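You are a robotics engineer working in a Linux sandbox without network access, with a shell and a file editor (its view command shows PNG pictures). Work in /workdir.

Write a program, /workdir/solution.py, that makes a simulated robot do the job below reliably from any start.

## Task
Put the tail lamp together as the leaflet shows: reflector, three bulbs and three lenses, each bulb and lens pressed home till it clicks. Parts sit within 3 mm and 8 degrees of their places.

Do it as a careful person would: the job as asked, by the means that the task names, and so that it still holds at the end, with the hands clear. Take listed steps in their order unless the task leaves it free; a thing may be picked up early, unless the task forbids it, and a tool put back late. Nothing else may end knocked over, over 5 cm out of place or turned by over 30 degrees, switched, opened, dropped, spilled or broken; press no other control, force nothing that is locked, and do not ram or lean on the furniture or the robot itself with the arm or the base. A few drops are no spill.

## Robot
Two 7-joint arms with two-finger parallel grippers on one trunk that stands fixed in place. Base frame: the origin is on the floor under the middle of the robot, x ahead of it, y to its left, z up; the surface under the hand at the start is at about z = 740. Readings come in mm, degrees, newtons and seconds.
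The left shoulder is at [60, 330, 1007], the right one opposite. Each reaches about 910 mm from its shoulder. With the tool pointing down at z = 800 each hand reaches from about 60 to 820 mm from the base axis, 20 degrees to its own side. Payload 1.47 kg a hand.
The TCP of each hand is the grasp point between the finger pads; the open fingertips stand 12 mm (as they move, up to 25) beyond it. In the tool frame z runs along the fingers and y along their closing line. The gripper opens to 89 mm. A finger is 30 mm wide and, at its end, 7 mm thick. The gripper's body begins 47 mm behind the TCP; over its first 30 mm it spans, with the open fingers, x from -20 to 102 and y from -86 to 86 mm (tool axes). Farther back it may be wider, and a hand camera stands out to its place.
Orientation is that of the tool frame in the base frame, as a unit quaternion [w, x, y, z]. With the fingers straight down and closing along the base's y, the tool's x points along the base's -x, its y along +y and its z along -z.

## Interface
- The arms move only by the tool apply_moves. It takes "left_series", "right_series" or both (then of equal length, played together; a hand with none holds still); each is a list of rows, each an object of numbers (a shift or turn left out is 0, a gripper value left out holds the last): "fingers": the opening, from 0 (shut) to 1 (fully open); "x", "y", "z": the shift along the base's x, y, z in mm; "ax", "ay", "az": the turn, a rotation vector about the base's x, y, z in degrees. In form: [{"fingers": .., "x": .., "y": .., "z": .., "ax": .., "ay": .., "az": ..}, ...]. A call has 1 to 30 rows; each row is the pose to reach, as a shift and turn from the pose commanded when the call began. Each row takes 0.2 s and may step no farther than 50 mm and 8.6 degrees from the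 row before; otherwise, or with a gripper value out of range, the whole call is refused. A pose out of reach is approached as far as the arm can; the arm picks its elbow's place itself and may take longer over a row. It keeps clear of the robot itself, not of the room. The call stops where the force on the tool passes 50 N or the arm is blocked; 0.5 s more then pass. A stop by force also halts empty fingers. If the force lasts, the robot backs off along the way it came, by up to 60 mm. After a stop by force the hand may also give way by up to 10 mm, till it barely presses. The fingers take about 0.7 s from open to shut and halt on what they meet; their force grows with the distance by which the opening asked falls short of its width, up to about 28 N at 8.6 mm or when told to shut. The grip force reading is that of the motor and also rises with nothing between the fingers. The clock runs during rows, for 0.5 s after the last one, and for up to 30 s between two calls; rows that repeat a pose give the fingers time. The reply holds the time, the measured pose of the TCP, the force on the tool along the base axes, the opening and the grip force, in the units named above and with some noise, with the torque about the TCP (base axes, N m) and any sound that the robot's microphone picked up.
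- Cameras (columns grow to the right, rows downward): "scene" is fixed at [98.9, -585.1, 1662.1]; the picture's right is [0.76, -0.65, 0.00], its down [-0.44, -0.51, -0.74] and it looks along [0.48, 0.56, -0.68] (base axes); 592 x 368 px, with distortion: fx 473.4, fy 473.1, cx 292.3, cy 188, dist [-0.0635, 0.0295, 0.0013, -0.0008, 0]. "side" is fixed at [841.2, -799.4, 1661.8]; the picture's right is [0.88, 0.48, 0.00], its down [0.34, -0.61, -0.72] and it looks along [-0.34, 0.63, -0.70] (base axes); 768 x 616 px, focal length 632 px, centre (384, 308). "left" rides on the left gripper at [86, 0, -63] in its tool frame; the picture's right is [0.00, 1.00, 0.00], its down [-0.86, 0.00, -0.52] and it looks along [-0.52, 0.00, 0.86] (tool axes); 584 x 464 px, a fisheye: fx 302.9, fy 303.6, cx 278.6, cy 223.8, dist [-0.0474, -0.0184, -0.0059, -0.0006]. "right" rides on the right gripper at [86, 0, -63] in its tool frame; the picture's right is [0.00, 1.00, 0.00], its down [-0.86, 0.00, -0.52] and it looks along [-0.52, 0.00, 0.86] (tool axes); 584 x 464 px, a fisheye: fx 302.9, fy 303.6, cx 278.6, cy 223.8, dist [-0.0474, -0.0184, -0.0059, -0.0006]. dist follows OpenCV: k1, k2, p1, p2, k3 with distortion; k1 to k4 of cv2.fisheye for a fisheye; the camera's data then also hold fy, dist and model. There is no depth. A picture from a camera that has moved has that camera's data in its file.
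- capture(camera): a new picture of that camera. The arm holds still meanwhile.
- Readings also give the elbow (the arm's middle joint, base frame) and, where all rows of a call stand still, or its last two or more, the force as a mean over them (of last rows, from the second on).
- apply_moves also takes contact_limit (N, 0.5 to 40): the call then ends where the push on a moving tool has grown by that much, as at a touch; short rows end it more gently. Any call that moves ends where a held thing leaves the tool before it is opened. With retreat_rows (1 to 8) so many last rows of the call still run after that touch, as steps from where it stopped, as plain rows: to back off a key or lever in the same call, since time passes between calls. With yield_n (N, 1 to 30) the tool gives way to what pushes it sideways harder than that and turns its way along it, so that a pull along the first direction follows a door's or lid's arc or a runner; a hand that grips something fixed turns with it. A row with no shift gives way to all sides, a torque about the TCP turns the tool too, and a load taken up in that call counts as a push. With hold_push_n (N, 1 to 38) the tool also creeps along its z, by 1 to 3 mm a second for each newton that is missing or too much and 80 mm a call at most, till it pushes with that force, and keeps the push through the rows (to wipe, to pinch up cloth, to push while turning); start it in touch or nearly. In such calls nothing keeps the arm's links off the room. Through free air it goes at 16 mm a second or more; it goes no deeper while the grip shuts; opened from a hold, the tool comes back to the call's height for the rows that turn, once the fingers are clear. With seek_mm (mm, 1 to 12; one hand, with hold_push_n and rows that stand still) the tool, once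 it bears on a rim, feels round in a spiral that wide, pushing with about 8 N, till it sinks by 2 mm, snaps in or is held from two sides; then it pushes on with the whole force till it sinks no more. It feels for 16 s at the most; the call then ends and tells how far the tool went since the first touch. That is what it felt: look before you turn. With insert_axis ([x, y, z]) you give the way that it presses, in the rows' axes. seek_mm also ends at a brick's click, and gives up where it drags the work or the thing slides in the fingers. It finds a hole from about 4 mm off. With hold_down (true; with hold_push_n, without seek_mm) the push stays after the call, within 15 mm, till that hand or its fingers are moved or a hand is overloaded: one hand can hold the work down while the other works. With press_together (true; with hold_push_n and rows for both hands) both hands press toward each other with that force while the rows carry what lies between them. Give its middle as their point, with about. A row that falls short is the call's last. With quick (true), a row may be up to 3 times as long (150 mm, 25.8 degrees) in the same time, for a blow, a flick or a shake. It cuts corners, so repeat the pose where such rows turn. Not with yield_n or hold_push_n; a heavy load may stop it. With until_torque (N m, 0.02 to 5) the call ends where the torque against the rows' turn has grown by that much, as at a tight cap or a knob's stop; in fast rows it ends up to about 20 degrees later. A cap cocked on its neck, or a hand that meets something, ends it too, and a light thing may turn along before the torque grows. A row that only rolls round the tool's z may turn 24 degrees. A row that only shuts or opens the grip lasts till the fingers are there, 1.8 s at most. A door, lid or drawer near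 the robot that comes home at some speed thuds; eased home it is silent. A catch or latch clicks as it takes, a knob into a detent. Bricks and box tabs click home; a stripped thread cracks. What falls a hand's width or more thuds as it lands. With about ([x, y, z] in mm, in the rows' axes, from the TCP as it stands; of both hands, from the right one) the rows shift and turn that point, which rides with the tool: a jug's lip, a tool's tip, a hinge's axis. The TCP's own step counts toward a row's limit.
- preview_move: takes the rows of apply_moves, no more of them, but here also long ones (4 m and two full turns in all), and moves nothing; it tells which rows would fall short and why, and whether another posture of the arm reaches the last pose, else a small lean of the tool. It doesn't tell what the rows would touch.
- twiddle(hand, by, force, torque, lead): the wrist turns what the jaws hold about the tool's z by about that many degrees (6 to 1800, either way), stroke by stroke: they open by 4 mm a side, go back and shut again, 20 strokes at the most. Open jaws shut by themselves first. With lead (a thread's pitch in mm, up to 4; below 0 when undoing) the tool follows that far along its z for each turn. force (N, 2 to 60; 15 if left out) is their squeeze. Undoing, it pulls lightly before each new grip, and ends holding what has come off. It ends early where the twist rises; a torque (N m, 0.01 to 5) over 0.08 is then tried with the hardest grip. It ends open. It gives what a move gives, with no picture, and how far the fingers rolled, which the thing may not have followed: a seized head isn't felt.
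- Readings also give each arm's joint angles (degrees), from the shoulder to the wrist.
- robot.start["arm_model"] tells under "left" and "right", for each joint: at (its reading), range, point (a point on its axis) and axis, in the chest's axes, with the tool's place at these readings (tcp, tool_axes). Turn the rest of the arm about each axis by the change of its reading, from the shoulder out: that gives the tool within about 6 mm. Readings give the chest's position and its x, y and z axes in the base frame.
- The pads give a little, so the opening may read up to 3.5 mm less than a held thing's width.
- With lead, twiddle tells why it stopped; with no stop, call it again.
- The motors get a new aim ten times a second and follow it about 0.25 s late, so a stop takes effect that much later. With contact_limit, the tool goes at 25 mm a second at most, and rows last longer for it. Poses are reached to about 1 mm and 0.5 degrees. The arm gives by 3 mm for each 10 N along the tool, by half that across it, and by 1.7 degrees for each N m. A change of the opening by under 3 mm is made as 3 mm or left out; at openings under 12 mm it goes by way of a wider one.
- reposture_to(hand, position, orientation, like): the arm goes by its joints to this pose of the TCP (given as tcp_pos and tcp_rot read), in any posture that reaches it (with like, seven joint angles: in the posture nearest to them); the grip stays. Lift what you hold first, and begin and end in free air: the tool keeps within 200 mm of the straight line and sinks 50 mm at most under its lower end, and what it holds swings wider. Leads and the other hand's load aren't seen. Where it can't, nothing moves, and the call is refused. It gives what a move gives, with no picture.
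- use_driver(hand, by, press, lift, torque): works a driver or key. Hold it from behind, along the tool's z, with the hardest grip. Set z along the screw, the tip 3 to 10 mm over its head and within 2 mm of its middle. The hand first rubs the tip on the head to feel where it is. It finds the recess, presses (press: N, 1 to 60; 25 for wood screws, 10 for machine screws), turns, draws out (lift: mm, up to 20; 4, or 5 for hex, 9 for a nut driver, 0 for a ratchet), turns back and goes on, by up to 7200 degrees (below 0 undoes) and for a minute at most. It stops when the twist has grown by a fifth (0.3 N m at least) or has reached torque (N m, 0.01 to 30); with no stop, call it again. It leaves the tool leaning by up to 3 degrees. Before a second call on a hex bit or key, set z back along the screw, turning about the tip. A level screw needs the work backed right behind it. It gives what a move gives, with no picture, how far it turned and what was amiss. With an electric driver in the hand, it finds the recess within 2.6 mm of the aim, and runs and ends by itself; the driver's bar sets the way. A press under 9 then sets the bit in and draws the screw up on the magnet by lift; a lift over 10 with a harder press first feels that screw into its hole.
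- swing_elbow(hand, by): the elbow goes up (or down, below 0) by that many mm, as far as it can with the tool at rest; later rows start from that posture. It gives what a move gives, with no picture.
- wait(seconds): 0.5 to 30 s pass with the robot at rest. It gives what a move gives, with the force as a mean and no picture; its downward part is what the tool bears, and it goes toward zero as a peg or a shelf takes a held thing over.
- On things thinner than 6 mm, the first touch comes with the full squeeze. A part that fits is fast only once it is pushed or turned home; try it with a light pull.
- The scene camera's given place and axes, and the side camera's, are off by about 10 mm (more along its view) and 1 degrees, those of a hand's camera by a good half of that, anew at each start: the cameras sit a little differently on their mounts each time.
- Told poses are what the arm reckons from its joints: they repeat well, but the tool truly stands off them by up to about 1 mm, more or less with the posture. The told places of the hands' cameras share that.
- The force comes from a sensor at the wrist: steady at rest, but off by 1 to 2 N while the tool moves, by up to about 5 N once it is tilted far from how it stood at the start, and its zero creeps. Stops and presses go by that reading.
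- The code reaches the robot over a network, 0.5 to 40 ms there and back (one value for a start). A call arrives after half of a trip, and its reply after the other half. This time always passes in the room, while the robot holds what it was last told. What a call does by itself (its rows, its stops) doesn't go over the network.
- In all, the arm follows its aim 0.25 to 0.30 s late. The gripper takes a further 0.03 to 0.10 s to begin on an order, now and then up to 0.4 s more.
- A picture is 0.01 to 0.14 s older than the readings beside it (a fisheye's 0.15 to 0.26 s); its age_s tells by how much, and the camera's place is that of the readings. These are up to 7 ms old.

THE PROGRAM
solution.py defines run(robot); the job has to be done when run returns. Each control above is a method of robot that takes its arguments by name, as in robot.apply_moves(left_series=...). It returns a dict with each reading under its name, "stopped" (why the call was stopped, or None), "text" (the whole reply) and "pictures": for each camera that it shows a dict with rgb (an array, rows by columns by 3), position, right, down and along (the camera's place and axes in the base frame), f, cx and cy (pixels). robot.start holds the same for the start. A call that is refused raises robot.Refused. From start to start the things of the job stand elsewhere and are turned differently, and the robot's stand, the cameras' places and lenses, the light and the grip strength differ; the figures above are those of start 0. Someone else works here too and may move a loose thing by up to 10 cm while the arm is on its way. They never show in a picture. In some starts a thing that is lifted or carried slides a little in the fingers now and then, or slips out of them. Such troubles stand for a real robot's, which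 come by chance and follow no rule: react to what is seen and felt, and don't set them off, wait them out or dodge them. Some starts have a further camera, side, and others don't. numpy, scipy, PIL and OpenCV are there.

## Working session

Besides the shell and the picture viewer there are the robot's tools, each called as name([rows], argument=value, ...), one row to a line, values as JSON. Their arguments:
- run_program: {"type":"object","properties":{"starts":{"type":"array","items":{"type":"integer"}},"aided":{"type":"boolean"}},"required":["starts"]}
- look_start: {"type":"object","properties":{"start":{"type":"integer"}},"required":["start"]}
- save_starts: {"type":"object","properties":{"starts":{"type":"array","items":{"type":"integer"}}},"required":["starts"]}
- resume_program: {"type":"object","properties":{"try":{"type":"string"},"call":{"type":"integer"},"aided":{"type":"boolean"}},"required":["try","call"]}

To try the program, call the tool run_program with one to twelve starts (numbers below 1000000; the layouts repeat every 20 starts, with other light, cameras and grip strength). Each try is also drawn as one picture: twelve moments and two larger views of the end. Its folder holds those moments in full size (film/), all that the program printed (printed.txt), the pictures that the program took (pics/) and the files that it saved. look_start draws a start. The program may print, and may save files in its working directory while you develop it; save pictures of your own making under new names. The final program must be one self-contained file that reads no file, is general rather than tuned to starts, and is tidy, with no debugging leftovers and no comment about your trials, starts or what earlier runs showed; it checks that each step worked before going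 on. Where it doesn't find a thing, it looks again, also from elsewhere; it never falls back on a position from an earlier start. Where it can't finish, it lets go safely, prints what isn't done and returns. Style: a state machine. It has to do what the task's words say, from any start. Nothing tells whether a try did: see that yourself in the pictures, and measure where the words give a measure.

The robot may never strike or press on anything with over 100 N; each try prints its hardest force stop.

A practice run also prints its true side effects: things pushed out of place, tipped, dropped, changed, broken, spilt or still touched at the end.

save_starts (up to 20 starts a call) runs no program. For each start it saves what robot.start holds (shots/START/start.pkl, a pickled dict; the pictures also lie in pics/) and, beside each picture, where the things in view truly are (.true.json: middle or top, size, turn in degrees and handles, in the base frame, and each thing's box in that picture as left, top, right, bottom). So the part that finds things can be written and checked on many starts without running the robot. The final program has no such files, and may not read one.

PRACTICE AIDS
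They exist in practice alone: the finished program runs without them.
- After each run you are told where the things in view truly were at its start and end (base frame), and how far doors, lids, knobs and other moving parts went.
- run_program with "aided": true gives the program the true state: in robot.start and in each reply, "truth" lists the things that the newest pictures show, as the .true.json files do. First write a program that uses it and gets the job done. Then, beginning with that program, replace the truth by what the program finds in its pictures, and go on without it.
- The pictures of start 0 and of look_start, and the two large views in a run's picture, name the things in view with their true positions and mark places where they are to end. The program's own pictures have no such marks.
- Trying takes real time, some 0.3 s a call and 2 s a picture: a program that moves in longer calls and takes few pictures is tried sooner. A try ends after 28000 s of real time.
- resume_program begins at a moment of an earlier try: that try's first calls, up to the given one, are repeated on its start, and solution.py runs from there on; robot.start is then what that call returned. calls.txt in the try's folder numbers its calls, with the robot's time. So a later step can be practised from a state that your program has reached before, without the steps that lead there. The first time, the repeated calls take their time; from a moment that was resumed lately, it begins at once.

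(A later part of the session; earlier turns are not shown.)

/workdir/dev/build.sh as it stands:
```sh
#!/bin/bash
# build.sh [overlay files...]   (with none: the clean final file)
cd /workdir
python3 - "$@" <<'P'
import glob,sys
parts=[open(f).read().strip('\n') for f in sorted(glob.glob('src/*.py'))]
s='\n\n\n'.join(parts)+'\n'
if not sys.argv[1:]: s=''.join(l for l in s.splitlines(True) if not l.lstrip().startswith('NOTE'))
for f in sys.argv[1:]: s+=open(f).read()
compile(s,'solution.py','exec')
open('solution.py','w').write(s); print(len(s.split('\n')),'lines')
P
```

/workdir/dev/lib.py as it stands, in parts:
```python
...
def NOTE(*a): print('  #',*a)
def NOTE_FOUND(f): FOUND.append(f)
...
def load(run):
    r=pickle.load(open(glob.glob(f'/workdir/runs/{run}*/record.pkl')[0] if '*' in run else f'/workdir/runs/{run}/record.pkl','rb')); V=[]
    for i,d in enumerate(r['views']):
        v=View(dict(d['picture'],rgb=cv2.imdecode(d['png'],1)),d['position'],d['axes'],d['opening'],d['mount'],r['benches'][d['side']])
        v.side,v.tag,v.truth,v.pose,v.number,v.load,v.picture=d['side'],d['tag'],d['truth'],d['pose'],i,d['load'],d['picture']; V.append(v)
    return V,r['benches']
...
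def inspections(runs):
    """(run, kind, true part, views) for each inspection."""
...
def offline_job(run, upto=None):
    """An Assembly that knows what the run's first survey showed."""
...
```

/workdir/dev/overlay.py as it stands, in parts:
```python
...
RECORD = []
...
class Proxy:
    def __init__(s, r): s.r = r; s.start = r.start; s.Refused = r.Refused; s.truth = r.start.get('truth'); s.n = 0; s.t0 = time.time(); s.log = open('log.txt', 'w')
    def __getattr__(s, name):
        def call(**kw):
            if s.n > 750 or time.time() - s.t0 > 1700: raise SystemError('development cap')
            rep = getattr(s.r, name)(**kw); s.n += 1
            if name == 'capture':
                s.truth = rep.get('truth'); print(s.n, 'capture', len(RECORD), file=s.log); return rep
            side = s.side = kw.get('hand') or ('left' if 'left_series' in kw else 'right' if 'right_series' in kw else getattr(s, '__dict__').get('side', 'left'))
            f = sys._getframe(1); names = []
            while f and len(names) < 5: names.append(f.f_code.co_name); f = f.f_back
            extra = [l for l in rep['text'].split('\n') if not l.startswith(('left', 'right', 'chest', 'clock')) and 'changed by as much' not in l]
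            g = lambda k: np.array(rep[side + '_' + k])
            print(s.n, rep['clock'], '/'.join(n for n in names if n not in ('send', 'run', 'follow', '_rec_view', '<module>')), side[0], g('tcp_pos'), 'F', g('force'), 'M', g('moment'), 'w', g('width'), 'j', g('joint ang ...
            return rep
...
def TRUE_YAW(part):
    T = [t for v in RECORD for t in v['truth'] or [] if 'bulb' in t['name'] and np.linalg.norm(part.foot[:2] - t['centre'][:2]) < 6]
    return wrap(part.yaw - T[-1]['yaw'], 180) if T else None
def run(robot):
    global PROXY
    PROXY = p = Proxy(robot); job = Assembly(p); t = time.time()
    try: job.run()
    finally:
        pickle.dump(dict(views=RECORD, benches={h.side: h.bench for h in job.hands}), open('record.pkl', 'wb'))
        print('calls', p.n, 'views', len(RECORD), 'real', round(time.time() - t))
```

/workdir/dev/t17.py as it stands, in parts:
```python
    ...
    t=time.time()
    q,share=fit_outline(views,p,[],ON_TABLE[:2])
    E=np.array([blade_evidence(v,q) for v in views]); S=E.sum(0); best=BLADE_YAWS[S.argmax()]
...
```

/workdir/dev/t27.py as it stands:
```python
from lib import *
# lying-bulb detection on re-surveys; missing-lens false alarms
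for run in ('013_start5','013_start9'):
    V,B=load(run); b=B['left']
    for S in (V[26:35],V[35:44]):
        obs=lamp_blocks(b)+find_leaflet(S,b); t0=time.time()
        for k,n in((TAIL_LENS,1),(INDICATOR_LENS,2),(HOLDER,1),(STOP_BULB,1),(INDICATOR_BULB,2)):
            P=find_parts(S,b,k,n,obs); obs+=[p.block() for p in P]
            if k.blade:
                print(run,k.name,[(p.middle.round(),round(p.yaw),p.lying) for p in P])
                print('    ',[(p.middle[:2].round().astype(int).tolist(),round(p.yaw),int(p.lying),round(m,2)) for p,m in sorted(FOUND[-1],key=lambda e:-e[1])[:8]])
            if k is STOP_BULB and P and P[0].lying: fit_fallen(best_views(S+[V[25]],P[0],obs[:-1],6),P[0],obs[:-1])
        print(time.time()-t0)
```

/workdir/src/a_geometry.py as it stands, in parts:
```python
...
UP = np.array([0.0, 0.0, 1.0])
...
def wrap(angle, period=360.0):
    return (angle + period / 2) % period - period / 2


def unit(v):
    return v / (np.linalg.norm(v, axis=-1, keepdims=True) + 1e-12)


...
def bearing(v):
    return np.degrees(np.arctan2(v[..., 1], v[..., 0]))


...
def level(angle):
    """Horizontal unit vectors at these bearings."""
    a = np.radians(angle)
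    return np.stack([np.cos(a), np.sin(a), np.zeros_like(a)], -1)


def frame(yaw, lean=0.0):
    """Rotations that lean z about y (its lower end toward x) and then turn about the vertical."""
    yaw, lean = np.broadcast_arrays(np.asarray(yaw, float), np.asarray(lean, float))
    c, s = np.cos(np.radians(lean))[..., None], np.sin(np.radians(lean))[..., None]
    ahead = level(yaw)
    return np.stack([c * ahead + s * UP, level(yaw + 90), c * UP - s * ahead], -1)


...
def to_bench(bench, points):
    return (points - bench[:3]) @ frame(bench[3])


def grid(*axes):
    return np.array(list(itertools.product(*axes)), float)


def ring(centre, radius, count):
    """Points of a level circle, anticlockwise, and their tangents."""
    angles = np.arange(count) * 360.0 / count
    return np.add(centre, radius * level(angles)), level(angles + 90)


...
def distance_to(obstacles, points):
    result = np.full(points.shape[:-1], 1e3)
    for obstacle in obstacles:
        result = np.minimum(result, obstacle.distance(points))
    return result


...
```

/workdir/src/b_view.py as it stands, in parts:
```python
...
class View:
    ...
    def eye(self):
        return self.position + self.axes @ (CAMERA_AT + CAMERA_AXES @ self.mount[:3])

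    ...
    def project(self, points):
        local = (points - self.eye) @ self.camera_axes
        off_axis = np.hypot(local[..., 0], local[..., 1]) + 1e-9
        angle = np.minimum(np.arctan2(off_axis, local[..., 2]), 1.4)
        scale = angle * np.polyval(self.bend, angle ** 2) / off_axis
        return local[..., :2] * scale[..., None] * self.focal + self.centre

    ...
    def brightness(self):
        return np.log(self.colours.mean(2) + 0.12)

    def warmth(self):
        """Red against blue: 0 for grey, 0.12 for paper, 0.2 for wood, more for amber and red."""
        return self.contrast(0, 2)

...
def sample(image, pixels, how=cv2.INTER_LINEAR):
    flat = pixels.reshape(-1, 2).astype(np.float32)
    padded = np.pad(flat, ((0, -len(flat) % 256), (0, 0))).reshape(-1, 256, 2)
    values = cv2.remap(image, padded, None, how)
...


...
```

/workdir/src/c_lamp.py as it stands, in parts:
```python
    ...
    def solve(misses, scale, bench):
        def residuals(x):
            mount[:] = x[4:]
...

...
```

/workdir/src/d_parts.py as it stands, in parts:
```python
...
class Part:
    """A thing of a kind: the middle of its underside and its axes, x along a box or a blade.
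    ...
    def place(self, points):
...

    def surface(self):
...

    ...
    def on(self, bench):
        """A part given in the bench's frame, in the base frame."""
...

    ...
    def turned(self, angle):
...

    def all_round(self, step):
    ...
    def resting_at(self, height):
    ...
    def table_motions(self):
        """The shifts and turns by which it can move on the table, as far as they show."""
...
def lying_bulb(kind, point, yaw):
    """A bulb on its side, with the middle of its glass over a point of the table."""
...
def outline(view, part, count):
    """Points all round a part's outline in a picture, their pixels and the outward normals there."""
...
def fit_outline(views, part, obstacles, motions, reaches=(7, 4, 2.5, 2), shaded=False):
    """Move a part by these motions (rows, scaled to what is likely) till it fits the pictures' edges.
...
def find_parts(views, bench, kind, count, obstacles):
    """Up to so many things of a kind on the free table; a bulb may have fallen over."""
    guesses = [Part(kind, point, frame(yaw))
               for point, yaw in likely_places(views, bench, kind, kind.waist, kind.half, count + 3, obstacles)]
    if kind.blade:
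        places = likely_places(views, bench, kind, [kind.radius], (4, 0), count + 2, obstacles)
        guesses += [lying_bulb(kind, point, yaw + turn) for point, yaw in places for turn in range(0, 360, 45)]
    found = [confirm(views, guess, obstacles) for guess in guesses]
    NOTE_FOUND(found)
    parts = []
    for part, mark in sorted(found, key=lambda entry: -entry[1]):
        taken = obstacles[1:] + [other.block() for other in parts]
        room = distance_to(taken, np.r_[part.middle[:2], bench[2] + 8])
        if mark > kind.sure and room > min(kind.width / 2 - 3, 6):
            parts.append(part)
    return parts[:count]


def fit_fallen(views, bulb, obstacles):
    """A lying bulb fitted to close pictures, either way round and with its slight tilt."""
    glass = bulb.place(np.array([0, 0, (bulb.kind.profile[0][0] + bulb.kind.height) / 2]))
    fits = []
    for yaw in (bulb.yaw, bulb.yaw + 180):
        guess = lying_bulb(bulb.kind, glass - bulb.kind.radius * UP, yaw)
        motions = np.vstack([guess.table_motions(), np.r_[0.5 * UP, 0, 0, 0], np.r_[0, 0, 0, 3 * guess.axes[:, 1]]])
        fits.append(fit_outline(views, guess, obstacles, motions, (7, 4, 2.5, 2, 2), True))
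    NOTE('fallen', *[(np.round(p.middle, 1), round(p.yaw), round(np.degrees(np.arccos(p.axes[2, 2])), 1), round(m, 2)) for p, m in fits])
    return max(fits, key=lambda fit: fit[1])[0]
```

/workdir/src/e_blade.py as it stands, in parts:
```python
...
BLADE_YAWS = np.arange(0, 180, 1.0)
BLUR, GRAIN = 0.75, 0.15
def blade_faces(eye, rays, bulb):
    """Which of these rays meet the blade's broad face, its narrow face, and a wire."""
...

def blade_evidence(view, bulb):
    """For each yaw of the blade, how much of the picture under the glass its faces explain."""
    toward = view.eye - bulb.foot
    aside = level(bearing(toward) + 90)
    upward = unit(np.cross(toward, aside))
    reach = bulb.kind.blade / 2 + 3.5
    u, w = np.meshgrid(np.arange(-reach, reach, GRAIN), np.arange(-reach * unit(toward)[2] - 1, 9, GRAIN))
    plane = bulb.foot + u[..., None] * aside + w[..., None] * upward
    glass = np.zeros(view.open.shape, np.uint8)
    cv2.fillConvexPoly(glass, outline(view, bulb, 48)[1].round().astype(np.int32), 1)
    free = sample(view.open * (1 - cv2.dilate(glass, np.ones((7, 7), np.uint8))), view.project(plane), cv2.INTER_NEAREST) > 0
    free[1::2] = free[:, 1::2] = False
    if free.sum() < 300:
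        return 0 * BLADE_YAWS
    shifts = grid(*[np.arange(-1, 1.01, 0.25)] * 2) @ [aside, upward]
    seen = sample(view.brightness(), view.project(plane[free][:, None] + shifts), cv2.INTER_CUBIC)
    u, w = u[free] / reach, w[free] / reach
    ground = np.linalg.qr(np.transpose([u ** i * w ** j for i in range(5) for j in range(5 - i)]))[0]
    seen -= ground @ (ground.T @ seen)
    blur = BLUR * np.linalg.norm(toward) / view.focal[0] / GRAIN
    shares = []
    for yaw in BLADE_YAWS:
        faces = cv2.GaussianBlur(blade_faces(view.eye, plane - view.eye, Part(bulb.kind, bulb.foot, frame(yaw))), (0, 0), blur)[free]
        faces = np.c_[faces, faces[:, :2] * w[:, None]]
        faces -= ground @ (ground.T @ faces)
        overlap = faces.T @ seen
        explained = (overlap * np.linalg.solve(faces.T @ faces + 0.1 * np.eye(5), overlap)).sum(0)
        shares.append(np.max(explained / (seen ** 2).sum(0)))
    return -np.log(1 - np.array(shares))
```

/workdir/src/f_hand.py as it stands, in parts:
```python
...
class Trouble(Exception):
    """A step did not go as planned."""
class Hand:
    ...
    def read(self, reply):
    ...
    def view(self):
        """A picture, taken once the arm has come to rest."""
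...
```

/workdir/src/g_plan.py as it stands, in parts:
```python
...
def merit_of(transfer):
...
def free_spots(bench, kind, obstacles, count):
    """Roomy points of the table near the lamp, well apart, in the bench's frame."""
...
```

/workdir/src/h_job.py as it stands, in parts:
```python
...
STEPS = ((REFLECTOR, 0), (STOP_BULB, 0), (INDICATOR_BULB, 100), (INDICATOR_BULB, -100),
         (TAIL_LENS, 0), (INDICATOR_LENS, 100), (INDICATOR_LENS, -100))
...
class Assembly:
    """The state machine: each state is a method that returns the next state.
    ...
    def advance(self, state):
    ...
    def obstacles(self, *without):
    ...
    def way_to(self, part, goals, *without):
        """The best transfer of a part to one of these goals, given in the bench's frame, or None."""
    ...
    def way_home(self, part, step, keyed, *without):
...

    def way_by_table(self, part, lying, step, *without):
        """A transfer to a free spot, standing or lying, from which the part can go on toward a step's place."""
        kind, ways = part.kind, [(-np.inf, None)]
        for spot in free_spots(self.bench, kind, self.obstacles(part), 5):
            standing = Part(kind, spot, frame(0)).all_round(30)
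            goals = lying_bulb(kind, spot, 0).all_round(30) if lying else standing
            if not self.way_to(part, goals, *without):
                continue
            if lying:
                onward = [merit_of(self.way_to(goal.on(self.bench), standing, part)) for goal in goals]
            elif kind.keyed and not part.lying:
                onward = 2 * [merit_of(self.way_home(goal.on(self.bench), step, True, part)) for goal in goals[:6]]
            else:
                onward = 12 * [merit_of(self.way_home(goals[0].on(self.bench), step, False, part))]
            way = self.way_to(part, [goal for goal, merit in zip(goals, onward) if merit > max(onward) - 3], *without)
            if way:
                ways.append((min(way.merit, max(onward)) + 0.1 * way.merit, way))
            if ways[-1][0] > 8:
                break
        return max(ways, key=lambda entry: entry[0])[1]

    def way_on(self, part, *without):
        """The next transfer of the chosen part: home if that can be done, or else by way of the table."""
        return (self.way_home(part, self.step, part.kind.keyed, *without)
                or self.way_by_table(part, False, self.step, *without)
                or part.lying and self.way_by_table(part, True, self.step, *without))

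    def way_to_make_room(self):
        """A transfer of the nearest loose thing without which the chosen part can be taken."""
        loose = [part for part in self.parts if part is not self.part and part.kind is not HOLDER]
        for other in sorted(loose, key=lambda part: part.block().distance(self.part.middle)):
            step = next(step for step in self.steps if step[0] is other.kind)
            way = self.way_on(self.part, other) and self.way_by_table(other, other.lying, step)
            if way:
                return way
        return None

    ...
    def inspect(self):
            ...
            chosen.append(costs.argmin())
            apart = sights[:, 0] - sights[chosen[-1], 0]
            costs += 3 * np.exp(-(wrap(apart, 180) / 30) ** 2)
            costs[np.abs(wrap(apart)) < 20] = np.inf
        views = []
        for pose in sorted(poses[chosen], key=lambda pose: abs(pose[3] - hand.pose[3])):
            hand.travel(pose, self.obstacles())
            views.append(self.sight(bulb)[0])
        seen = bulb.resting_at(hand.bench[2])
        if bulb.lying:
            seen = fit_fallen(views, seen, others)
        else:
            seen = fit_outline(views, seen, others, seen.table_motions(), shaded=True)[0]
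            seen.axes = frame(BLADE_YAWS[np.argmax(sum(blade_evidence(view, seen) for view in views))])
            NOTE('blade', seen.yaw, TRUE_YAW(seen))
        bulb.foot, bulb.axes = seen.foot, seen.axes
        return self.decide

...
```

```bash
cd /workdir && cat dev/t17.py && python3 - <<'E'
p='/workdir/src/d_parts.py'; s=open(p).read()
s=s[:s.index('def fit_fallen(')].rstrip()+'\n'
s=s.replace('''    for part, mark in sorted(found, key=lambda entry: -entry[1]):
''','''    for part, mark in sorted(((part, mark - 0.12 * part.lying) for part, mark in found), key=lambda entry: -entry[1]):
''')
open(p,'w').write(s)
E
sed -i 's/ON_TABLE\[:2\]/p.table_motions()/' dev/t17.py; time python3 dev/t17.py 013_start4 013_start8 013_start11 013_start14 013_start12 013_start7 013_start10 013_start6 013_start15 012_start0 012_start2 2>&1 | tail -32 | cut -c1-150
```

```text
from lib import *
import lib
I=inspections(sys.argv[1:] or ['012_start0','012_start1','012_start2'])
rows=[]
for run,k,p,views in I:
    t=time.time()
    q,share=fit_outline(views,p,[],ON_TABLE[:2])
    E=np.array([blade_evidence(v,q) for v in views]); S=E.sum(0); best=BLADE_YAWS[S.argmax()]
    far=np.abs(wrap(BLADE_YAWS-best,180))>12
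    print(run,k.name[:4],(q.foot-p.foot)[:2],'%.2f'%share,'err %.1f margin %.2f'%(wrap(best-p.yaw,180),S.max()-S[far].max()),'per view',wrap(BLADE_YAWS[E.argmax(1)]-p.yaw,180),E.max(1),'%.1fs'%(time.time()-t))
013_start4 indi [ 0.24 -0.21] 0.82 err 6.0 margin 0.65 per view [ 6. -2.  1. -7.] [1.7  1.34 2.03 2.  ] 1.6s
013_start4 indi [0.32 0.03] 0.73 err -3.0 margin 0.49 per view [ 12.   0.  -1. -82.] [1.13 2.37 0.98 0.81] 1.4s
013_start8 stop [-0.42  0.35] 0.50 err 1.0 margin 2.15 per view [-6.  0.  5.  7.] [2.13 1.82 2.33 0.75] 2.3s
013_start8 indi [-0.44 -0.59] 0.79 err -2.0 margin 2.05 per view [ -2. -17.   0. -45.] [2.73 1.61 1.68 1.75] 1.9s
013_start8 indi [-0.51 -0.06] 0.87 err 1.0 margin 0.81 per view [  7.  74.  84. -35.] [1.2  0.59 1.06 0.79] 1.7s
013_start11 stop [-0.25  0.3 ] 0.46 err 1.0 margin 1.10 per view [8. 0. 0. 1.] [0.9  0.75 1.14 0.51] 2.6s
013_start11 indi [ 0.1  -0.51] 0.77 err -4.0 margin 1.73 per view [-1. -5. -4.  0.] [1.37 1.02 1.09 2.42] 1.6s
013_start11 indi [0.01 0.53] 0.84 err -1.0 margin 0.99 per view [-42.  -1.   6.  -7.] [0.87 1.72 1.2  1.11] 1.6s
013_start14 stop [ 0.12 -0.27] 0.55 err 0.0 margin 3.60 per view [1. 1. 0. 2.] [1.28 1.99 2.47 1.62] 2.3s
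013_start14 indi [0.17 0.36] 0.72 err -3.0 margin 1.44 per view [ 3. -3. -2. -3.] [1.87 1.41 0.75 1.15] 1.4s
013_start14 indi [ 0.43 -0.56] 0.66 err -2.0 margin 1.68 per view [ -2.  -2. -15.   3.] [2.47 1.63 1.15 1.31] 1.3s
013_start12 stop [-0.18 -0.18] 0.61 err 2.0 margin 1.17 per view [ -2.  -5.   2. -28.] [1.94 1.33 1.23 0.8 ] 2.3s
013_start12 indi [ 0.71 -0.75] 0.61 err 0.0 margin 1.32 per view [  0.  -3.   1. -16.] [0.97 1.53 1.47 2.51] 1.4s
013_start12 indi [-0.01  0.38] 0.59 err 0.0 margin 0.70 per view [ 3. 69. -4.  0.] [1.08 0.78 1.21 1.63] 1.4s
013_start7 stop [-0.06  0.23] 0.55 err -2.0 margin 0.81 per view [-1. -3.  9. -2.] [0.63 0.64 0.67 2.01] 2.6s
013_start7 indi [0.6  0.43] 0.64 err 1.0 margin 1.60 per view [ 4. -3. -4.  3.] [0.36 1.52 1.79 2.06] 1.7s
013_start7 indi [-0.14  0.72] 0.76 err 1.0 margin 1.09 per view [  5. -29.   2.   1.] [0.77 0.34 1.15 0.83] 1.4s
013_start7 indi [-0.37  0.15] 0.74 err 1.0 margin 0.61 per view [1. 9. 5. 4.] [1.04 1.07 0.77 0.41] 1.5s
013_start7 indi [-0.39  0.93] 0.73 err 1.0 margin 1.21 per view [  1.   5.  -1. -60.] [1.14 1.23 0.73 0.38] 1.5s
013_start7 indi [-0.01  0.29] 0.83 err 2.0 margin 1.17 per view [ 1.  5.  4. 10.] [1.03 1.26 0.8  0.38] 1.5s
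013_start7 indi [-0.5   0.63] 0.67 err 5.0 margin 0.67 per view [  0.   6.   7. -27.] [0.9  1.14 0.8  0.37] 1.5s
013_start10 stop [-0.25 -0.54] 0.61 err -1.0 margin 1.40 per view [ -2.  -3.  -9. -84.] [2.37 0.69 0.78 0.48] 2.6s
013_start10 indi [1.27 1.32] 0.63 err -2.0 margin 2.10 per view [-3. -1. -5. 12.] [1.73 2.3  2.69 1.48] 1.5s
013_start10 indi [ 0.09 -0.13] 0.94 err 1.0 margin 1.56 per view [-2. -9.  5. -6.] [2.1  2.34 1.41 1.44] 1.5s
013_start6 stop [-0.94  0.08] 0.68 err -1.0 margin 1.17 per view [-3. -1. -5.  2.] [0.53 1.38 1.36 1.38] 2.3s
013_start15 stop [ 0.12 -0.82] 0.70 err -1.0 margin 0.58 per view [ -1.  -5. -10.] [1.65 1.78 0.37] 1.7s
012_start0 stop [-0.21  0.52] 0.62 err 1.0 margin 1.22 per view [ 3.  0.  2. -4.] [1.07 0.7  1.22 1.08] 2.6s
012_start0 indi [-1.4  -0.04] 0.77 err 2.0 margin 2.15 per view [-9.  5.  8. -2.] [1.22 1.69 1.64 3.14] 1.8s
012_start0 indi [-0.26  0.06] 0.70 err 1.0 margin 1.30 per view [  4.   2.  -3. -12.] [1.42 1.83 2.16 1.95] 1.6s
012_start2 stop [0.37 0.03] 0.50 err 1.0 margin 0.78 per view [-47.  -3.  14.   1.] [0.83 1.29 0.95 0.76] 2.3s
012_start2 indi [-0.39 -0.15] 0.70 err 0.0 margin 0.95 per view [-6. 21.  3. -7.] [0.79 1.54 1.26 1.45] 1.6s
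012_start2 indi [ 0.37 -0.5 ] 0.56 err 4.0 margin 0.99 per view [ 61. -27.   0.   4.] [1.4  0.41 1.93 1.15] 1.6s
real	1m10.809s
user	1m40.028s
sys	0m1.859s
```

```bash
cd /workdir && python3 - <<'E'
p='/workdir/src/e_blade.py'; s=open(p).read()
s=s[:s.index('def blade_evidence(')]+'''def blade_evidence(view, bulb):
    """For each turn of the blade about the bulb's axis, how much of the picture there its faces explain."""
    toward = view.eye - bulb.foot
    aside = level(bearing(toward) + 90)
    across = np.array([aside, unit(np.cross(toward, aside))])
    reach = np.vstack([ring([0, 0, height], bulb.kind.blade / 2 + 3.5, 24)[0] for height in (-1, 6)]) @ bulb.axes.T @ across.T
    low, high = reach.min(0), reach.max(0)
    window = np.dstack(np.meshgrid(*(np.arange(a, b, GRAIN) for a, b in zip(low, high))))
    plane = bulb.foot + window @ across
    glass = np.zeros(view.open.shape, np.uint8)
    cv2.fillConvexPoly(glass, outline(view, bulb, 48)[1].round().astype(np.int32), 1)
    if bulb.lying:
        glass[view.warmth() > 0.13] = 1
    free = sample(view.open * (1 - cv2.dilate(glass, np.ones((7, 7), np.uint8))), view.project(plane), cv2.INTER_NEAREST) > 0
    free[1::2] = free[:, 1::2] = False
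    if free.sum() < 300:
        return 0 * BLADE_YAWS
    shifts = grid(*[np.arange(-1, 1.01, 0.25)] * 2) @ across
    seen = sample(view.brightness(), view.project(plane[free][:, None] + shifts), cv2.INTER_CUBIC)
    u, w = window[free].T / (high - low).max() * 2
    ground = np.linalg.qr(np.transpose([u ** i * w ** j for i in range(5) for j in range(5 - i)]))[0]
    seen -= ground @ (ground.T @ seen)
    blur = BLUR * np.linalg.norm(toward) / view.focal[0] / GRAIN
    rise = window[free] @ across @ bulb.axes[:, 2] / 10
    shares = []
    for yaw in BLADE_YAWS:
        faces = blade_faces(view.eye, plane - view.eye, Part(bulb.kind, bulb.foot, bulb.axes @ frame(yaw)))
        faces = cv2.GaussianBlur(faces, (0, 0), blur)[free]
        faces = np.c_[faces, faces[:, :2] * rise[:, None]]
        faces -= ground @ (ground.T @ faces)
        overlap = faces.T @ seen
        explained = (overlap * np.linalg.solve(faces.T @ faces + 0.1 * np.eye(5), overlap)).sum(0)
        shares.append(np.max(explained / (seen ** 2).sum(0)))
    return -np.log(1 - np.array(shares))


def fit_standing(views, bulb, obstacles):
    """A standing bulb fitted to close pictures, with the turn of its blade."""
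    bulb = fit_outline(views, bulb, obstacles, bulb.table_motions(), shaded=True)[0]
    return bulb.turned(BLADE_YAWS[np.argmax(sum(blade_evidence(view, bulb) for view in views))])


def fit_fallen(views, bulb, obstacles):
    """A lying bulb fitted to close pictures, with its slight tilt, and the way round that shows a blade."""
    point = bulb.place((bulb.kind.profile[0][0] + bulb.kind.height) / 2 * UP) - bulb.kind.radius * UP
    fits = []
    for yaw in (bulb.yaw, bulb.yaw + 180):
        guess = lying_bulb(bulb.kind, point, yaw)
        motions = np.vstack([guess.table_motions(), np.r_[0.5 * UP, 0, 0, 0], np.r_[0, 0, 0, 3 * guess.axes[:, 1]]])
        fitted, share = fit_outline(views, guess, obstacles, motions, (7, 4, 2.5, 2, 2), True)
        evidence = np.max(sum(blade_evidence(view, fitted) for view in views)) / len(views)
        NOTE('fallen', fitted.middle, round(fitted.yaw), np.degrees(np.arccos(fitted.axes[2, 2])), share, evidence)
        fits.append((evidence + 2 * share, fitted))
    return max(fits, key=lambda fit: fit[0])[1]
'''
open(p,'w').write(s)
p='/workdir/src/h_job.py'; s=open(p).read()
old=s[s.index("        seen = bulb.resting_at(hand.bench[2])\n"):s.index("        bulb.foot, bulb.axes = seen.foot, seen.axes\n")]
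s=s.replace(old,'''        if not views:
            raise Trouble(f"there is no place from which to look at the {bulb.kind.name}")
        seen = (fit_fallen if bulb.lying else fit_standing)(views, bulb.resting_at(hand.bench[2]), others)
        NOTE('inspected', seen.middle, seen.yaw, TRUE_YAW(seen))
''')
open(p,'w').write(s)
E
cat > dev/t17.py <<'E'
from lib import *
I=inspections(sys.argv[1:] or '013_start4 013_start8 013_start11 013_start14 013_start12 013_start7 013_start10 013_start6 013_start15 012_start0 012_start2'.split())
errs=[];ms=[]
for run,k,p,views in I:
    q,share=fit_outline(views,p,[],p.table_motions(),shaded=True)
    S=sum(blade_evidence(v,q) for v in views); best=BLADE_YAWS[S.argmax()]
    far=np.abs(wrap(BLADE_YAWS-best,180))>12
    errs.append(wrap(best,180)); ms.append(S.max()-S[far].max())
print(np.array(errs).astype(int), np.std(errs)); print(np.array(ms))
E
python3 dev/t17.py & python3 dev/t27.py | grep fallen; wait
```

```text
[ 3 -1 -3  1 -2  1  1 -4 -1  0 -3 -2  1  0  0 -2  0  1  1  1  1  0 -1 -2  1 -1 -2  1 -1 -1  0  0  4] 1.6746365914724968
[1.04 1.57 0.52 2.2  2.03 0.77 0.88 1.68 1.16 3.57 1.39 1.5  1.   1.34 0.65 0.78 1.73 1.09 0.66 1.21 1.08 0.63 1.32 2.79 1.5  1.26 0.66 1.2  1.87 1.73 0.82 0.87 0.98]
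  # fallen [572.7   74.13 750.08] 53 87.82180038430788 0.916083916083916 0.5650153363345737
  # fallen [568.59  68.54 750.2 ] -126 91.51360839664683 0.9201388888888888 0.19906748408318883
  # fallen [572.81  74.31 749.97] 54 88.24510995526337 0.9154929577464789 0.7297688865084002
  # fallen [568.85  68.76 749.99] -126 90.9351026617758 0.926829268292683 0.18230727168735195
  # fallen [613.48 239.39 749.2 ] -248 89.74729504862165 0.9101449275362319 0.17827114023867222
  # fallen [615.86 233.59 749.26] -67 91.17017575558805 0.936231884057971 1.3293516980341458
  # fallen [615.71 233.61 749.3 ] -67 91.04625513142716 0.9416909620991254 1.4018664195812456
  # fallen [613.23 239.46 749.16] -248 89.89529553344758 0.9329446064139941 0.21219839849048874
```

```bash
cd /workdir && python3 - <<'E'
p='dev/overlay.py'; s=open(p).read()
s=s[:s.index('def run(robot):')]+'''def NOTE_FOUND(found): pass
import io, os
G = globals()
class P(pickle.Pickler):
    def persistent_id(s, o):
        if isinstance(o, Proxy): return 'PROXY'
        if isinstance(o, np.ndarray) and o.ndim == 3 and o.dtype == np.uint8: return 'BLANK'
        if isinstance(o, (type, Kind)):
            for k, v in G.items():
                if v is o: return k
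class U(pickle.Unpickler):
    def persistent_load(s, k): return G[k]
BLANK = np.zeros((464, 584, 3), np.uint8)
STATES = {}
_advance = Assembly.advance
def _adv(self, state):
    if self.fixtures is not None:
        b = io.BytesIO(); P(b).dump(self); STATES.setdefault(PROXY.n, (state.__name__, b.getvalue()))
    print('>>', state.__name__, PROXY.n, file=PROXY.log)
    setbacks = self.setbacks
    return _advance(self, state)
Assembly.advance = _adv
def run(robot):
    global PROXY
    PROXY = p = Proxy(robot); t = time.time(); job = None
    try:
        if robot.start['clock'] > 0:
            name, call = open('/workdir/dev/resume.txt').read().split()[:2]
            old = pickle.load(open(f'/workdir/runs/{name}/record.pkl', 'rb')); state, data = old['states'][int(call)]
            p.start = {**old['start'], **robot.start, 'arm_model': old['start']['arm_model']}; p.n = int(call); p.n0 = p.n
            job = U(io.BytesIO(data)).load(); state = getattr(job, state)
            state = G.get('ON_RESUME', lambda job, state: state)(job, state)
            while state is not None: state = job.advance(state)
        else:
            job = Assembly(p); job.run()
    finally:
        pickle.dump(dict(views=RECORD, benches={h.side: h.bench for h in job.hands}, states=STATES,
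                         start={k: v for k, v in p.start.items() if k != 'pictures'}), open('record.pkl', 'wb'))
        print('calls', p.n, 'views', len(RECORD), 'real', round(time.time() - t))
'''
s=s.replace("s.n = 0; s.t0","s.n = s.n0 = 0; s.t0").replace("if s.n > 750 or time.time() - s.t0 > 1700","if s.n - s.n0 > 1000 or time.time() - s.t0 > 2000")
s=s.replace("'run', 'follow', '_rec_view', '<module>')","'run', 'follow', '_rec_view', '<module>', 'advance', '_adv')")
open(p,'w').write(s)
E
cat > dev/t28.py <<'E'
from lib import *
# plans for the layouts, and for bulbs that lie about
def show(t): return 'NONE' if not t else '%s %s %s>%s %s open %.0f merit %.0f%s'%(t.part.kind.name,t.hand.side[0],t.pick[3:].round(),t.place[3:].round(),to_bench(j.bench,t.goal.middle)[:2].round(),t.opening,t.merit,' HOME' if t.step else ' lying' if t.goal.lying else '')
rng=np.random.default_rng(int(sys.argv[1]))
for run in sys.argv[2:]:
    j,V=offline_job(run); base=list(j.parts)
    for trial in range(4):
        j.parts=list(base); old=[p for p in j.parts if p.kind.blade][rng.integers(3)]; j.parts.remove(old)
        a=rng.uniform(0,360); yaw=a+rng.choice([90,-90])+rng.normal()*25; f=old.foot.copy()
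        for d in np.arange(0,rng.uniform(40,130),1):
            b=lying_bulb(old.kind,old.foot+d*level(a),yaw)
            if d>25 and (distance_to(j.obstacles()[1:],b.surface()).min()<1 or to_bench(j.bench,b.middle)[0]<-170): break
        gapd=distance_to(j.obstacles()[1:],b.surface()).min()
        if gapd<-1: continue
        j.parts.append(b); j.step=next(s for s in STEPS if s[0] is b.kind); j.part=b
        o='%s %s yaw %.0f gap %.0f: '%(run[4:],to_bench(j.bench,b.middle)[:2].round(),wrap(b.yaw-j.bench[3]),gapd); t0=time.time()
        for leg in range(5):
            t=j.way_on(j.part) or j.way_to_make_room(); o+='\n      '+show(t)+' %.0fs'%(time.time()-t0); t0=time.time()
            if not t or t.step: break
            j.parts.remove(t.part); j.parts.append(t.goal)
            if t.part is j.part: j.part=t.goal
        print(o,flush=True)
E
python3 dev/t28.py 1 013_start5 013_start13 & python3 dev/t28.py 2 013_start9 013_start7; wait
```

```text
start5 [ 141. -154.] yaw -99 gap 0: 
      NONE 6s
start9 [ -56. -172.] yaw -173 gap 9: 
      indicator bulb r [187.   0.]>[90. -0.] [  -5. -210.] open 27 merit 26 lying 5s
      indicator bulb r [90. 40.]>[270. -50.] [  -9. -210.] open 27 merit 26 1s
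      indicator bulb l [150. -20.]>[150. -20.] [ -0. 100.] open 27 merit 23 HOME 1s
start5 [-160.  -10.] yaw -131 gap 40: 
      stop bulb l [229.  35.]>[240. -55.] [ 70. 290.] open 32 merit 14 1s
      stop bulb l [127.  -5.]>[157.  -5.] [0. 0.] open 32 merit 26 HOME 1s
start5 [ 142. -137.] yaw -79 gap 1: 
      NONE 6s
start9 [-133.  -52.] yaw 164 gap 24: 
      indicator bulb r [164.   0.]>[300.   0.] [  15. -280.] open 27 merit 23 lying 6s
      indicator bulb r [300.  40.]>[120. -50.] [  11. -280.] open 27 merit 23 1s
      indicator bulb l [128. -35.]>[ 97. -35.] [ -0. 100.] open 27 merit 17 HOME 1s
start9 [-148.  -54.] yaw -9 gap 27: 
      indicator bulb r [351.  30.]>[120. -60.] [  81. -270.] open 27 merit 5 1s
      indicator bulb r [240. -35.]>[210. -35.] [ -0. 100.] open 27 merit 19 HOME 0s
start9 [ -79. -302.] yaw -18 gap 37: 
      indicator bulb l [-18.  35.]>[210. -55.] [ -10. -210.] open 27 merit 17 1s
      indicator bulb l [-15.  20.]>[45. 20.] [ -0. 100.] open 27 merit 23 HOME 1s
start7 [-171. -295.] yaw -78 gap 43: 
      stop bulb r [102. -50.]>[90. 40.] [ -10. -210.] open 32 merit 26 1s
      stop bulb r [60. 10.]>[60. 10.] [-0.  0.] open 32 merit 25 HOME 1s
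start5 [  74. -343.] yaw 2 gap 93: 
      indicator bulb r [182. -10.]>[180. -10.] [-106.  110.] open 27 merit 25 lying 8s
      indicator bulb l [180. -10.]>[240. -10.] [ 75. 280.] open 27 merit 25 lying 9s
      indicator bulb l [240. -55.]>[90. 35.] [ -0. 310.] open 27 merit 16 1s
      indicator bulb l [277.   0.]>[277.  -0.] [  0. 100.] open 27 merit 27 HOME 1s
start13 [-121. -263.] yaw 170 gap 1: 
      indicator bulb l [306.   0.]>[375.  -0.] [-26. 240.] open 46 merit 18 lying 1s
      indicator bulb l [105. -45.]>[195.  45.] [-30. 240.] open 27 merit 24 1s
      indicator bulb l [368.   0.]>[308.  -0.] [ -0. 100.] open 27 merit 27 HOME 1s
start13 [153. 126.] yaw -2 gap 1: 
      stop bulb l [223. -10.]>[315. -10.] [-26. 250.] open 32 merit 19 lying 1s
      stop bulb l [315. -45.]>[255.  45.] [-30. 250.] open 32 merit 25 1s
      stop bulb l [90.  0.]>[150.  -0.] [0. 0.] open 32 merit 27 HOME 1s
start13 [-165. -329.] yaw 121 gap 73: 
      indicator bulb l [182.   0.]>[300.   0.] [-26. 240.] open 33 merit 23 lying 1s
      indicator bulb l [105. -45.]>[195.  45.] [-30. 240.] open 27 merit 24 1s
      indicator bulb l [368.   0.]>[308.  -0.] [ -0. 100.] open 27 merit 27 HOME 1s
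start13 [ -79. -334.] yaw 31 gap 72: 
      indicator bulb l [256.   0.]>[105.  -0.] [-26. 240.] open 27 merit 26 lying 1s
      indicator bulb l [105. -45.]>[195.  45.] [-30. 240.] open 27 merit 24 1s
      indicator bulb l [368.   0.]>[308.  -0.] [ -0. 100.] open 27 merit 27 HOME 1s
```

```bash
cd /workdir && python3 - <<'E'
p='/workdir/src/h_job.py'; s=open(p).read()
old=s[s.index("    def way_by_table("):s.index("    def way_to_make_room(")]
new='''    def way_by_table(self, part, lying, step, *without):
        """A transfer to a free spot, standing or lying, from which the part can go on toward a step's place."""
        kind, best = part.kind, None
        for spot in free_spots(self.bench, kind, self.obstacles(part), 6):
            standing = Part(kind, spot, frame(0)).all_round(30)
            goals = lying_bulb(kind, spot, 0).all_round(30) if lying else standing
            if merit_of(best) > 12 or not self.way_to(part, goals, *without):
                continue
            if lying:
                onward = [merit_of(self.way_to(goal.on(self.bench), standing, part)) - 5 for goal in goals]
            elif kind.keyed and not part.lying:
                onward = 2 * [merit_of(self.way_home(goal.on(self.bench), step, True, part)) for goal in goals[:6]]
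            else:
                onward = 12 * [merit_of(self.way_home(goals[0].on(self.bench), step, False, part))]
            way = self.way_to(part, [goal for goal, merit in zip(goals, onward) if merit > max(onward) - 3], *without)
            best = max(best, way and replace(way, merit=min(way.merit, max(onward, default=0), key=float)), key=merit_of)
        return best

    def way_on(self, part, *without):
        """The next transfer of the chosen part: home if that can be done, or else by way of the table."""
        way = self.way_home(part, self.step, part.kind.keyed, *without) or self.way_by_table(part, False, self.step, *without)
        if part.lying and merit_of(way) < 12:
            way = max(way, self.way_by_table(part, True, self.step, *without), key=merit_of)
        return way

'''.replace("min(way.merit, max(onward, default=0), key=float)","min(way.merit, max(*onward, -50))")
s=s.replace(old,new)
open(p,'w').write(s)
E
python3 dev/t28.py 2 013_start9 & python3 dev/t28.py 3 013_start10;  wait; dev/build.sh dev/overlay.py
```

```text
start10 [  58. -148.] yaw -174 gap 12: 
      indicator bulb r [171. -20.]>[225. -20.] [-115.  169.] open 33 merit 17 lying 3s
      indicator bulb l [ 60. -50.]>[60. 40.] [ 10. 310.] open 27 merit 22 1s
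      indicator bulb l [68.  0.]>[98. -0.] [  0. 100.] open 27 merit 27 HOME 1s
start9 [ -56. -172.] yaw -173 gap 9: 
      indicator bulb r [187.   0.]>[90. -0.] [  -5. -210.] open 27 merit 21 lying 5s
      indicator bulb r [90. 40.]>[270. -50.] [  -9. -210.] open 27 merit 23 1s
      indicator bulb l [150. -20.]>[150. -20.] [ -0. 100.] open 27 merit 23 HOME 1s
start10 [-195. -259.] yaw -165 gap 46: 
      stop bulb r [195.  35.]>[300. -55.] [-111.  -21.] open 32 merit 15 2s
      stop bulb l [157.  -5.]>[128.  -5.] [0. 0.] open 32 merit 26 HOME 2s
start9 [-133.  -52.] yaw 164 gap 24: 
      indicator bulb r [164.   0.]>[300.   0.] [  15. -280.] open 27 merit 17 lying 6s
      indicator bulb r [300.  40.]>[120. -50.] [  11. -280.] open 27 merit 18 1s
      indicator bulb l [128. -35.]>[ 97. -35.] [ -0. 100.] open 27 merit 17 HOME 1s
start10 [ 123. -186.] yaw -44 gap 14: 
      indicator bulb r [227. -30.]>[300. -30.] [-107.  -21.] open 46 merit 12 lying 9s
      indicator bulb l [30. 40.]>[270. -50.] [ 10. 310.] open 27 merit 18 1s
      indicator bulb l [270.   0.]>[270.  -0.] [  0. 100.] open 27 merit 27 HOME 1s
start10 [-33. 151.] yaw -85 gap 1: 
      indicator bulb l [ 95. -50.]>[90. 40.] [ 10. 310.] open 27 merit 25 1s
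      indicator bulb l [263.   0.]>[263.  -0.] [  0. 100.] open 27 merit 27 HOME 1s
start9 [-148.  -54.] yaw -9 gap 27: 
      indicator bulb r [351.   0.]>[300.  -0.] [  15. -280.] open 27 merit 17 lying 7s
      indicator bulb r [300.  40.]>[120. -50.] [  11. -280.] open 27 merit 18 1s
      indicator bulb l [128. -35.]>[ 97. -35.] [ -0. 100.] open 27 merit 17 HOME 1s
start9 [ -79. -302.] yaw -18 gap 37: 
      indicator bulb l [-18.  35.]>[210. -55.] [ -10. -210.] open 27 merit 17 1s
      indicator bulb l [-15.  20.]>[45. 20.] [ -0. 100.] open 27 merit 23 HOME 1s
1723 lines
```

run_program(starts=[5,9,10,12], aided=true)

```text
start 5: the program ran to its end; ended at 507 s after 364 calls; force stops 0; side effects: none; picture: runs/018_start5/film.png
truly, at the start (base frame, mm): reflector bowl middle [693.0, 270.0, 748.0], turned 151.0 degrees; stop lamp bulb middle [600.0, 8.0, 758.0], turned -51.0 degrees; tail lamp lens middle [606.0, 280.0, 765.0], turned 88.0 degrees; indicator bulb middle [797.0, -89.0, 755.0], turned -155.0 degrees; indicator bulb middle [740.0, -216.0, 755.0], turned 178.0 degrees; indicator lens middle [608.0, 64.0, 765.0], turned -86.0 degrees; indicator lens middle [679.0, -194.0, 765.0], turned -163.0 degrees; distance tube middle [660.0, -855.0, 762.0], turned -90.0 degrees; bright drive sprocket middle [720.0, -515.0, 757.0], turned -90.0 degrees; sprocket board middle [720.0, -515.0, 747.0], turned -90.0 degrees; bulb holder middle [585.0, -120.0, 748.0], turned -90.0 degrees
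truly, at the end (base frame, mm): reflector bowl middle [691.0, 50.0, 794.0], turned 150.0 degrees; tail lamp lens middle [690.0, 50.0, 805.0], turned 90.0 degrees; indicator bulb middle [690.0, 150.0, 803.0], turned -94.0 degrees; indicator bulb middle [690.0, -50.0, 803.0], turned 89.0 degrees; indicator lens middle [690.0, 150.0, 805.0], turned -86.0 degrees; indicator lens middle [690.0, -50.0, 805.0], turned -164.0 degrees; bright drive sprocket middle [720.0, -515.0, 757.0], turned -90.0 degrees; sprocket board middle [720.0, -515.0, 747.0], turned -90.0 degrees; bulb holder middle [585.0, -120.0, 748.0], turned -90.0 degrees; door middle [51.0, 572.0, 999.0], turned to 0.0 degrees (shut 0.0, open 100.0)
truly, parts that move: door turns from 0 (shut) to 100 (open) degrees: 0 at the start, 0 to 0 on the way, 0 at the end
calls 364 views 66 real 662

start 9: the program ran to its end; ended at 511 s after 357 calls; force stops 0; side effects: none; picture: runs/018_start9/film.png
truly, at the start (base frame, mm): reflector bowl middle [752.0, 344.0, 748.0], turned 158.0 degrees; stop lamp bulb middle [581.0, 325.0, 758.0], turned 171.0 degrees; tail lamp lens middle [609.0, 423.0, 765.0], turned 31.0 degrees; indicator bulb middle [567.0, 91.0, 755.0], turned 33.0 degrees; indicator bulb middle [653.0, -117.0, 755.0], turned -144.0 degrees; indicator lens middle [774.0, 226.0, 765.0], turned 149.0 degrees; indicator lens middle [584.0, 195.0, 765.0], turned -84.0 degrees; bulb holder middle [585.0, -70.0, 748.0], turned -90.0 degrees
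truly, at the end (base frame, mm): reflector bowl middle [691.0, 100.0, 794.0], turned 158.0 degrees; stop lamp bulb middle [690.0, 100.0, 806.0], turned 91.0 degrees; tail lamp lens middle [690.0, 100.0, 805.0], turned 90.0 degrees; indicator bulb middle [690.0, 200.0, 803.0], turned 88.0 degrees; indicator bulb middle [690.0, 0.0, 803.0], turned -92.0 degrees; indicator lens middle [690.0, 0.0, 805.0], turned 149.0 degrees; indicator lens middle [690.0, 200.0, 805.0], turned -84.0 degrees; bright drive sprocket middle [720.0, -465.0, 757.0], turned -90.0 degrees; sprocket board middle [720.0, -465.0, 747.0], turned -90.0 degrees; bulb holder middle [585.0, -70.0, 748.0], turned -90.0 degrees
calls 357 views 66 real 619

start 10: the program ran to its end; ended at 514 s after 367 calls; force stops 0; side effects: none; picture: runs/018_start10/film.png
truly, at the start (base frame, mm): reflector bowl middle [635.0, 297.0, 748.0], turned -14.0 degrees; stop lamp bulb middle [524.0, -218.0, 758.0], turned -163.0 degrees; tail lamp lens middle [579.0, 123.0, 765.0], turned -161.0 degrees; indicator bulb middle [701.0, 233.0, 755.0], turned 112.0 degrees; indicator bulb middle [746.0, -188.0, 755.0], turned 39.0 degrees; indicator lens middle [778.0, -20.0, 765.0], turned 106.0 degrees; indicator lens middle [686.0, -166.0, 765.0], turned 17.0 degrees; distance tube middle [660.0, -855.0, 762.0], turned -90.0 degrees; bright drive sprocket middle [720.0, -515.0, 757.0], turned -90.0 degrees; sprocket board middle [720.0, -515.0, 747.0], turned -90.0 degrees
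truly, at the end (base frame, mm): reflector bowl middle [690.0, 50.0, 794.0], turned -45.0 degrees; stop lamp bulb middle [690.0, 50.0, 806.0], turned -89.0 degrees; tail lamp lens middle [690.0, 50.0, 805.0], turned -90.0 degrees; indicator bulb middle [690.0, 150.0, 803.0], turned 93.0 degrees; indicator bulb middle [690.0, -50.0, 803.0], turned 93.0 degrees; indicator lens middle [690.0, 150.0, 805.0], turned 136.0 degrees; indicator lens middle [690.0, -50.0, 805.0], turned 91.0 degrees; bright drive sprocket middle [720.0, -515.0, 757.0], turned -90.0 degrees; sprocket board middle [720.0, -515.0, 747.0], turned -90.0 degrees; bulb holder middle [585.0, -120.0, 748.0], turned -90.0 degrees; door middle [51.0, 572.0, 999.0], turned to 0.0 degrees (shut 0.0, open 100.0)
truly, parts that move: door turns from 0 (shut) to 100 (open) degrees: 0 at the start, 0 to 0 on the way, 0 at the end
calls 367 views 66 real 673

start 12: the program ran to its end; ended at 598 s after 437 calls; force stops 0; side effects: none; picture: runs/018_start12/film.png
truly, at the start (base frame, mm): reflector bowl middle [724.0, 262.0, 748.0], turned -11.0 degrees; stop lamp bulb middle [692.0, -170.0, 758.0], turned 32.0 degrees; tail lamp lens middle [580.0, 276.0, 765.0], turned -130.0 degrees; indicator bulb middle [594.0, -247.0, 755.0], turned -79.0 degrees; indicator bulb middle [618.0, 144.0, 755.0], turned 107.0 degrees; indicator lens middle [576.0, 56.0, 765.0], turned -101.0 degrees; indicator lens middle [763.0, -131.0, 765.0], turned 55.0 degrees; bright drive sprocket middle [720.0, -515.0, 757.0], turned -90.0 degrees; sprocket board middle [720.0, -515.0, 747.0], turned -90.0 degrees; distance tube middle [660.0, -855.0, 762.0], turned -90.0 degrees
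truly, at the end (base frame, mm): reflector bowl middle [691.0, 49.0, 794.0], turned -11.0 degrees; stop lamp bulb middle [690.0, 50.0, 806.0], turned 88.0 degrees; tail lamp lens middle [690.0, 50.0, 805.0], turned -90.0 degrees; indicator bulb middle [690.0, -50.0, 803.0], turned -88.0 degrees; indicator bulb middle [690.0, 150.0, 803.0], turned 89.0 degrees; indicator lens middle [690.0, 150.0, 805.0], turned -101.0 degrees; indicator lens middle [690.0, -50.0, 805.0], turned 55.0 degrees; bright drive sprocket middle [720.0, -515.0, 757.0], turned -90.0 degrees; sprocket board middle [720.0, -515.0, 747.0], turned -90.0 degrees; bulb holder middle [585.0, -120.0, 748.0], turned -90.0 degrees; door middle [51.0, 572.0, 999.0], turned to 0.0 degrees (shut 0.0, open 100.0)
truly, parts that move: door turns from 0 (shut) to 100 (open) degrees: 0 at the start, 0 to 0 on the way, 0 at the end
press: the indicator bulb doesn't go home
calls 437 views 75 real 788
```

```bash
cd /workdir && grep -h "#" runs/018_start12/log.txt | grep -v sight | cut -c1-200 | sed -n 4,60p; grep -h "calibrated" runs/018_*/log.txt
```

```text
   # plan reflector left [724.78 261.68 769.36  45.04   5.  ] [690.57  48.85 815.36  45.04   5.  ] 56.0 26.08 True
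   # slide [ 0.    0.   -0.73] 0.58
   # touch (0, 0) 0.3 [0.46 0.03 0.3 ]
   # pressed reflector 0 [-1.5  0.5  3.3] 0.3 [0.56 0.03 0.3 ]
   # check [ 0.48 -0.11  0.  ] 0.92
   # inspected [ 691.71 -170.15  758.54] 36.04 4.04
   # plan stop bulb right [ 690.64 -169.03  784.75  133.54  -15.  ] [688.43  49.44 831.75 187.62 -15.  ] 32.0 23.96 True
   # slide [0.   0.   0.32] 0.88
   # touch (0, 0) 7.4 [-0.05  0.32  7.4 ]
   # leaned 7.3
   # twist 2 2.71
   # pressed stop bulb 1 [ 0.   0.2 16.1] 0.03 [0.52 0.35 0.03]
   # check [0.   0.23 0.  ] 0.91
   # inspected [618.53 143.34 755.25] -254.96 -1.96
   # plan indicator bulb left [618.53 143.34 776.53 180.04   0.  ] [690.78 149.12 823.53 165.04  -0.  ] 26.8 26.82 True
   # slide [ 0.   0.  -0.5] 1.0
   # touch (0, 0) 3.8 [-0.7   0.32  3.8 ]
   # pressed indicator bulb 1 [-2.9  1.  16.8] -0.09 [-0.71  0.4  -0.09]
   # check [-0.34  0.09  0.  ] 0.92
   # inspected [ 594.03 -246.52  755.54] -258.96 0.04
   # plan indicator bulb right [ 593.58 -246.3   778.04  333.54    5.  ] [689.77 -50.05 825.04 322.62   5.  ] 26.8 26.04 True
   # slide [ 0.   0.  -4.7] 0.75
   # touch (0, 0) 3.3 [0.38 0.04 3.3 ]
   # pressed indicator bulb 0 [-1.7 -1.1 23.5] 3.32 [1.15 0.49 3.32]
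   # touch (0, 0) -3.1 [-0.11 -0.21 -3.1 ]
   # check [-8.03  4.13  0.  ] 0.59
   # inspected [ 586.   -242.46  755.54] -79.96 -1.96
   # plan indicator bulb right [ 586.08 -242.95  778.04  100.04    5.  ] [690.17 -50.85 825.04  90.12   5.  ] 26.8 26.04 True
   # slide [ 0.    0.   -0.26] 0.85
   # touch (0, 0) 7.1 [-0.01 -0.19  7.1 ]
   # leaned 1.0
   # pressed indicator bulb 1 [-1.1 -0.5 14.1] 0.1 [-0.15 -0.41  0.1 ]
   # check [-0.1   0.27  0.  ] 0.81
   # plan tail lens left [580.67 276.39 780.77  49.5   -5.  ] [690.84  49.35 820.77  90.04  -5.  ] 66.0 25.92 True
   # slide [ 0.    0.   -0.62] 0.48
   # touch (0, 0) 4.6 [0.01 0.42 4.6 ]
   # leaned 1.0
   # pressed tail lens 1 [ 1.2 -0.6 21.1] -0.1 [-0.13  0.87 -0.1 ]
   # check [-0.44  0.11  0.  ] 0.88
   # plan indicator lens left [576.37  55.34 780.19 225.04   0.  ] [690.78 149.12 820.19 225.04  -0.  ] 62.0 26.88 True
   # slide [ 0.    0.   -0.01] 0.79
   # touch (0, 0) 3.1 [-0.29 -0.25  3.1 ]
   # leaned 1.2
   # pressed indicator lens 1 [-0.6  0.2 17.1] 0.01 [-0.29 -0.14  0.01]
   # check [0.01 0.26 0.  ] 0.66
   # plan indicator lens right [ 763.34 -131.25  782.45  195.04  -10.  ] [689.58 -50.51 822.74 195.12 -10.  ] 62.0 25.1 True
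   # slide [0.   0.   0.93] 0.93
   # touch (0, 0) 3.6 [-0.37  0.16  3.6 ]
   # leaned 1.3
   # pressed indicator lens 1 [-1.  -0.5 18.1] 0.02 [-0.14  0.    0.02]
   # check [-0.31  0.24  0.  ] 0.83
   # calibrated [689.85  49.34 740.17  -0.19] [-2.69  3.    5.71  0.09 -0.19  0.2 ] 0.89
   # calibrated [690.83  50.95 739.54   0.21] [ 1.58 -0.77  7.16  0.32 -0.09 -0.64] 0.81
   # calibrated [689.97  49.65 740.04   0.12] [ 1.12  1.74 -0.68 -0.12 -0.46 -0.76] 0.73
   # calibrated [690.84  49.12 739.75   0.04] [-1.46  1.66 10.9  -0.21  0.38 -0.38] 0.84
   # calibrated [690.19  49.23 740.31  -0.08] [ 3.52  4.36 -7.   -0.11 -0.03  0.64] 0.86
   # calibrated [690.1   49.5  739.88   0.1 ] [ 2.55 -5.76 -9.51  0.68 -0.13  0.07] 0.71
   # calibrated [689.9   99.89 740.34   0.07] [ 2.77  2.83 -5.56 -0.16 -0.31 -0.26] 0.84
   # calibrated [690.09  99.93 739.92  -0.14] [ 4.18  0.29  9.13 -0.04  0.18  0.31] 0.88
```

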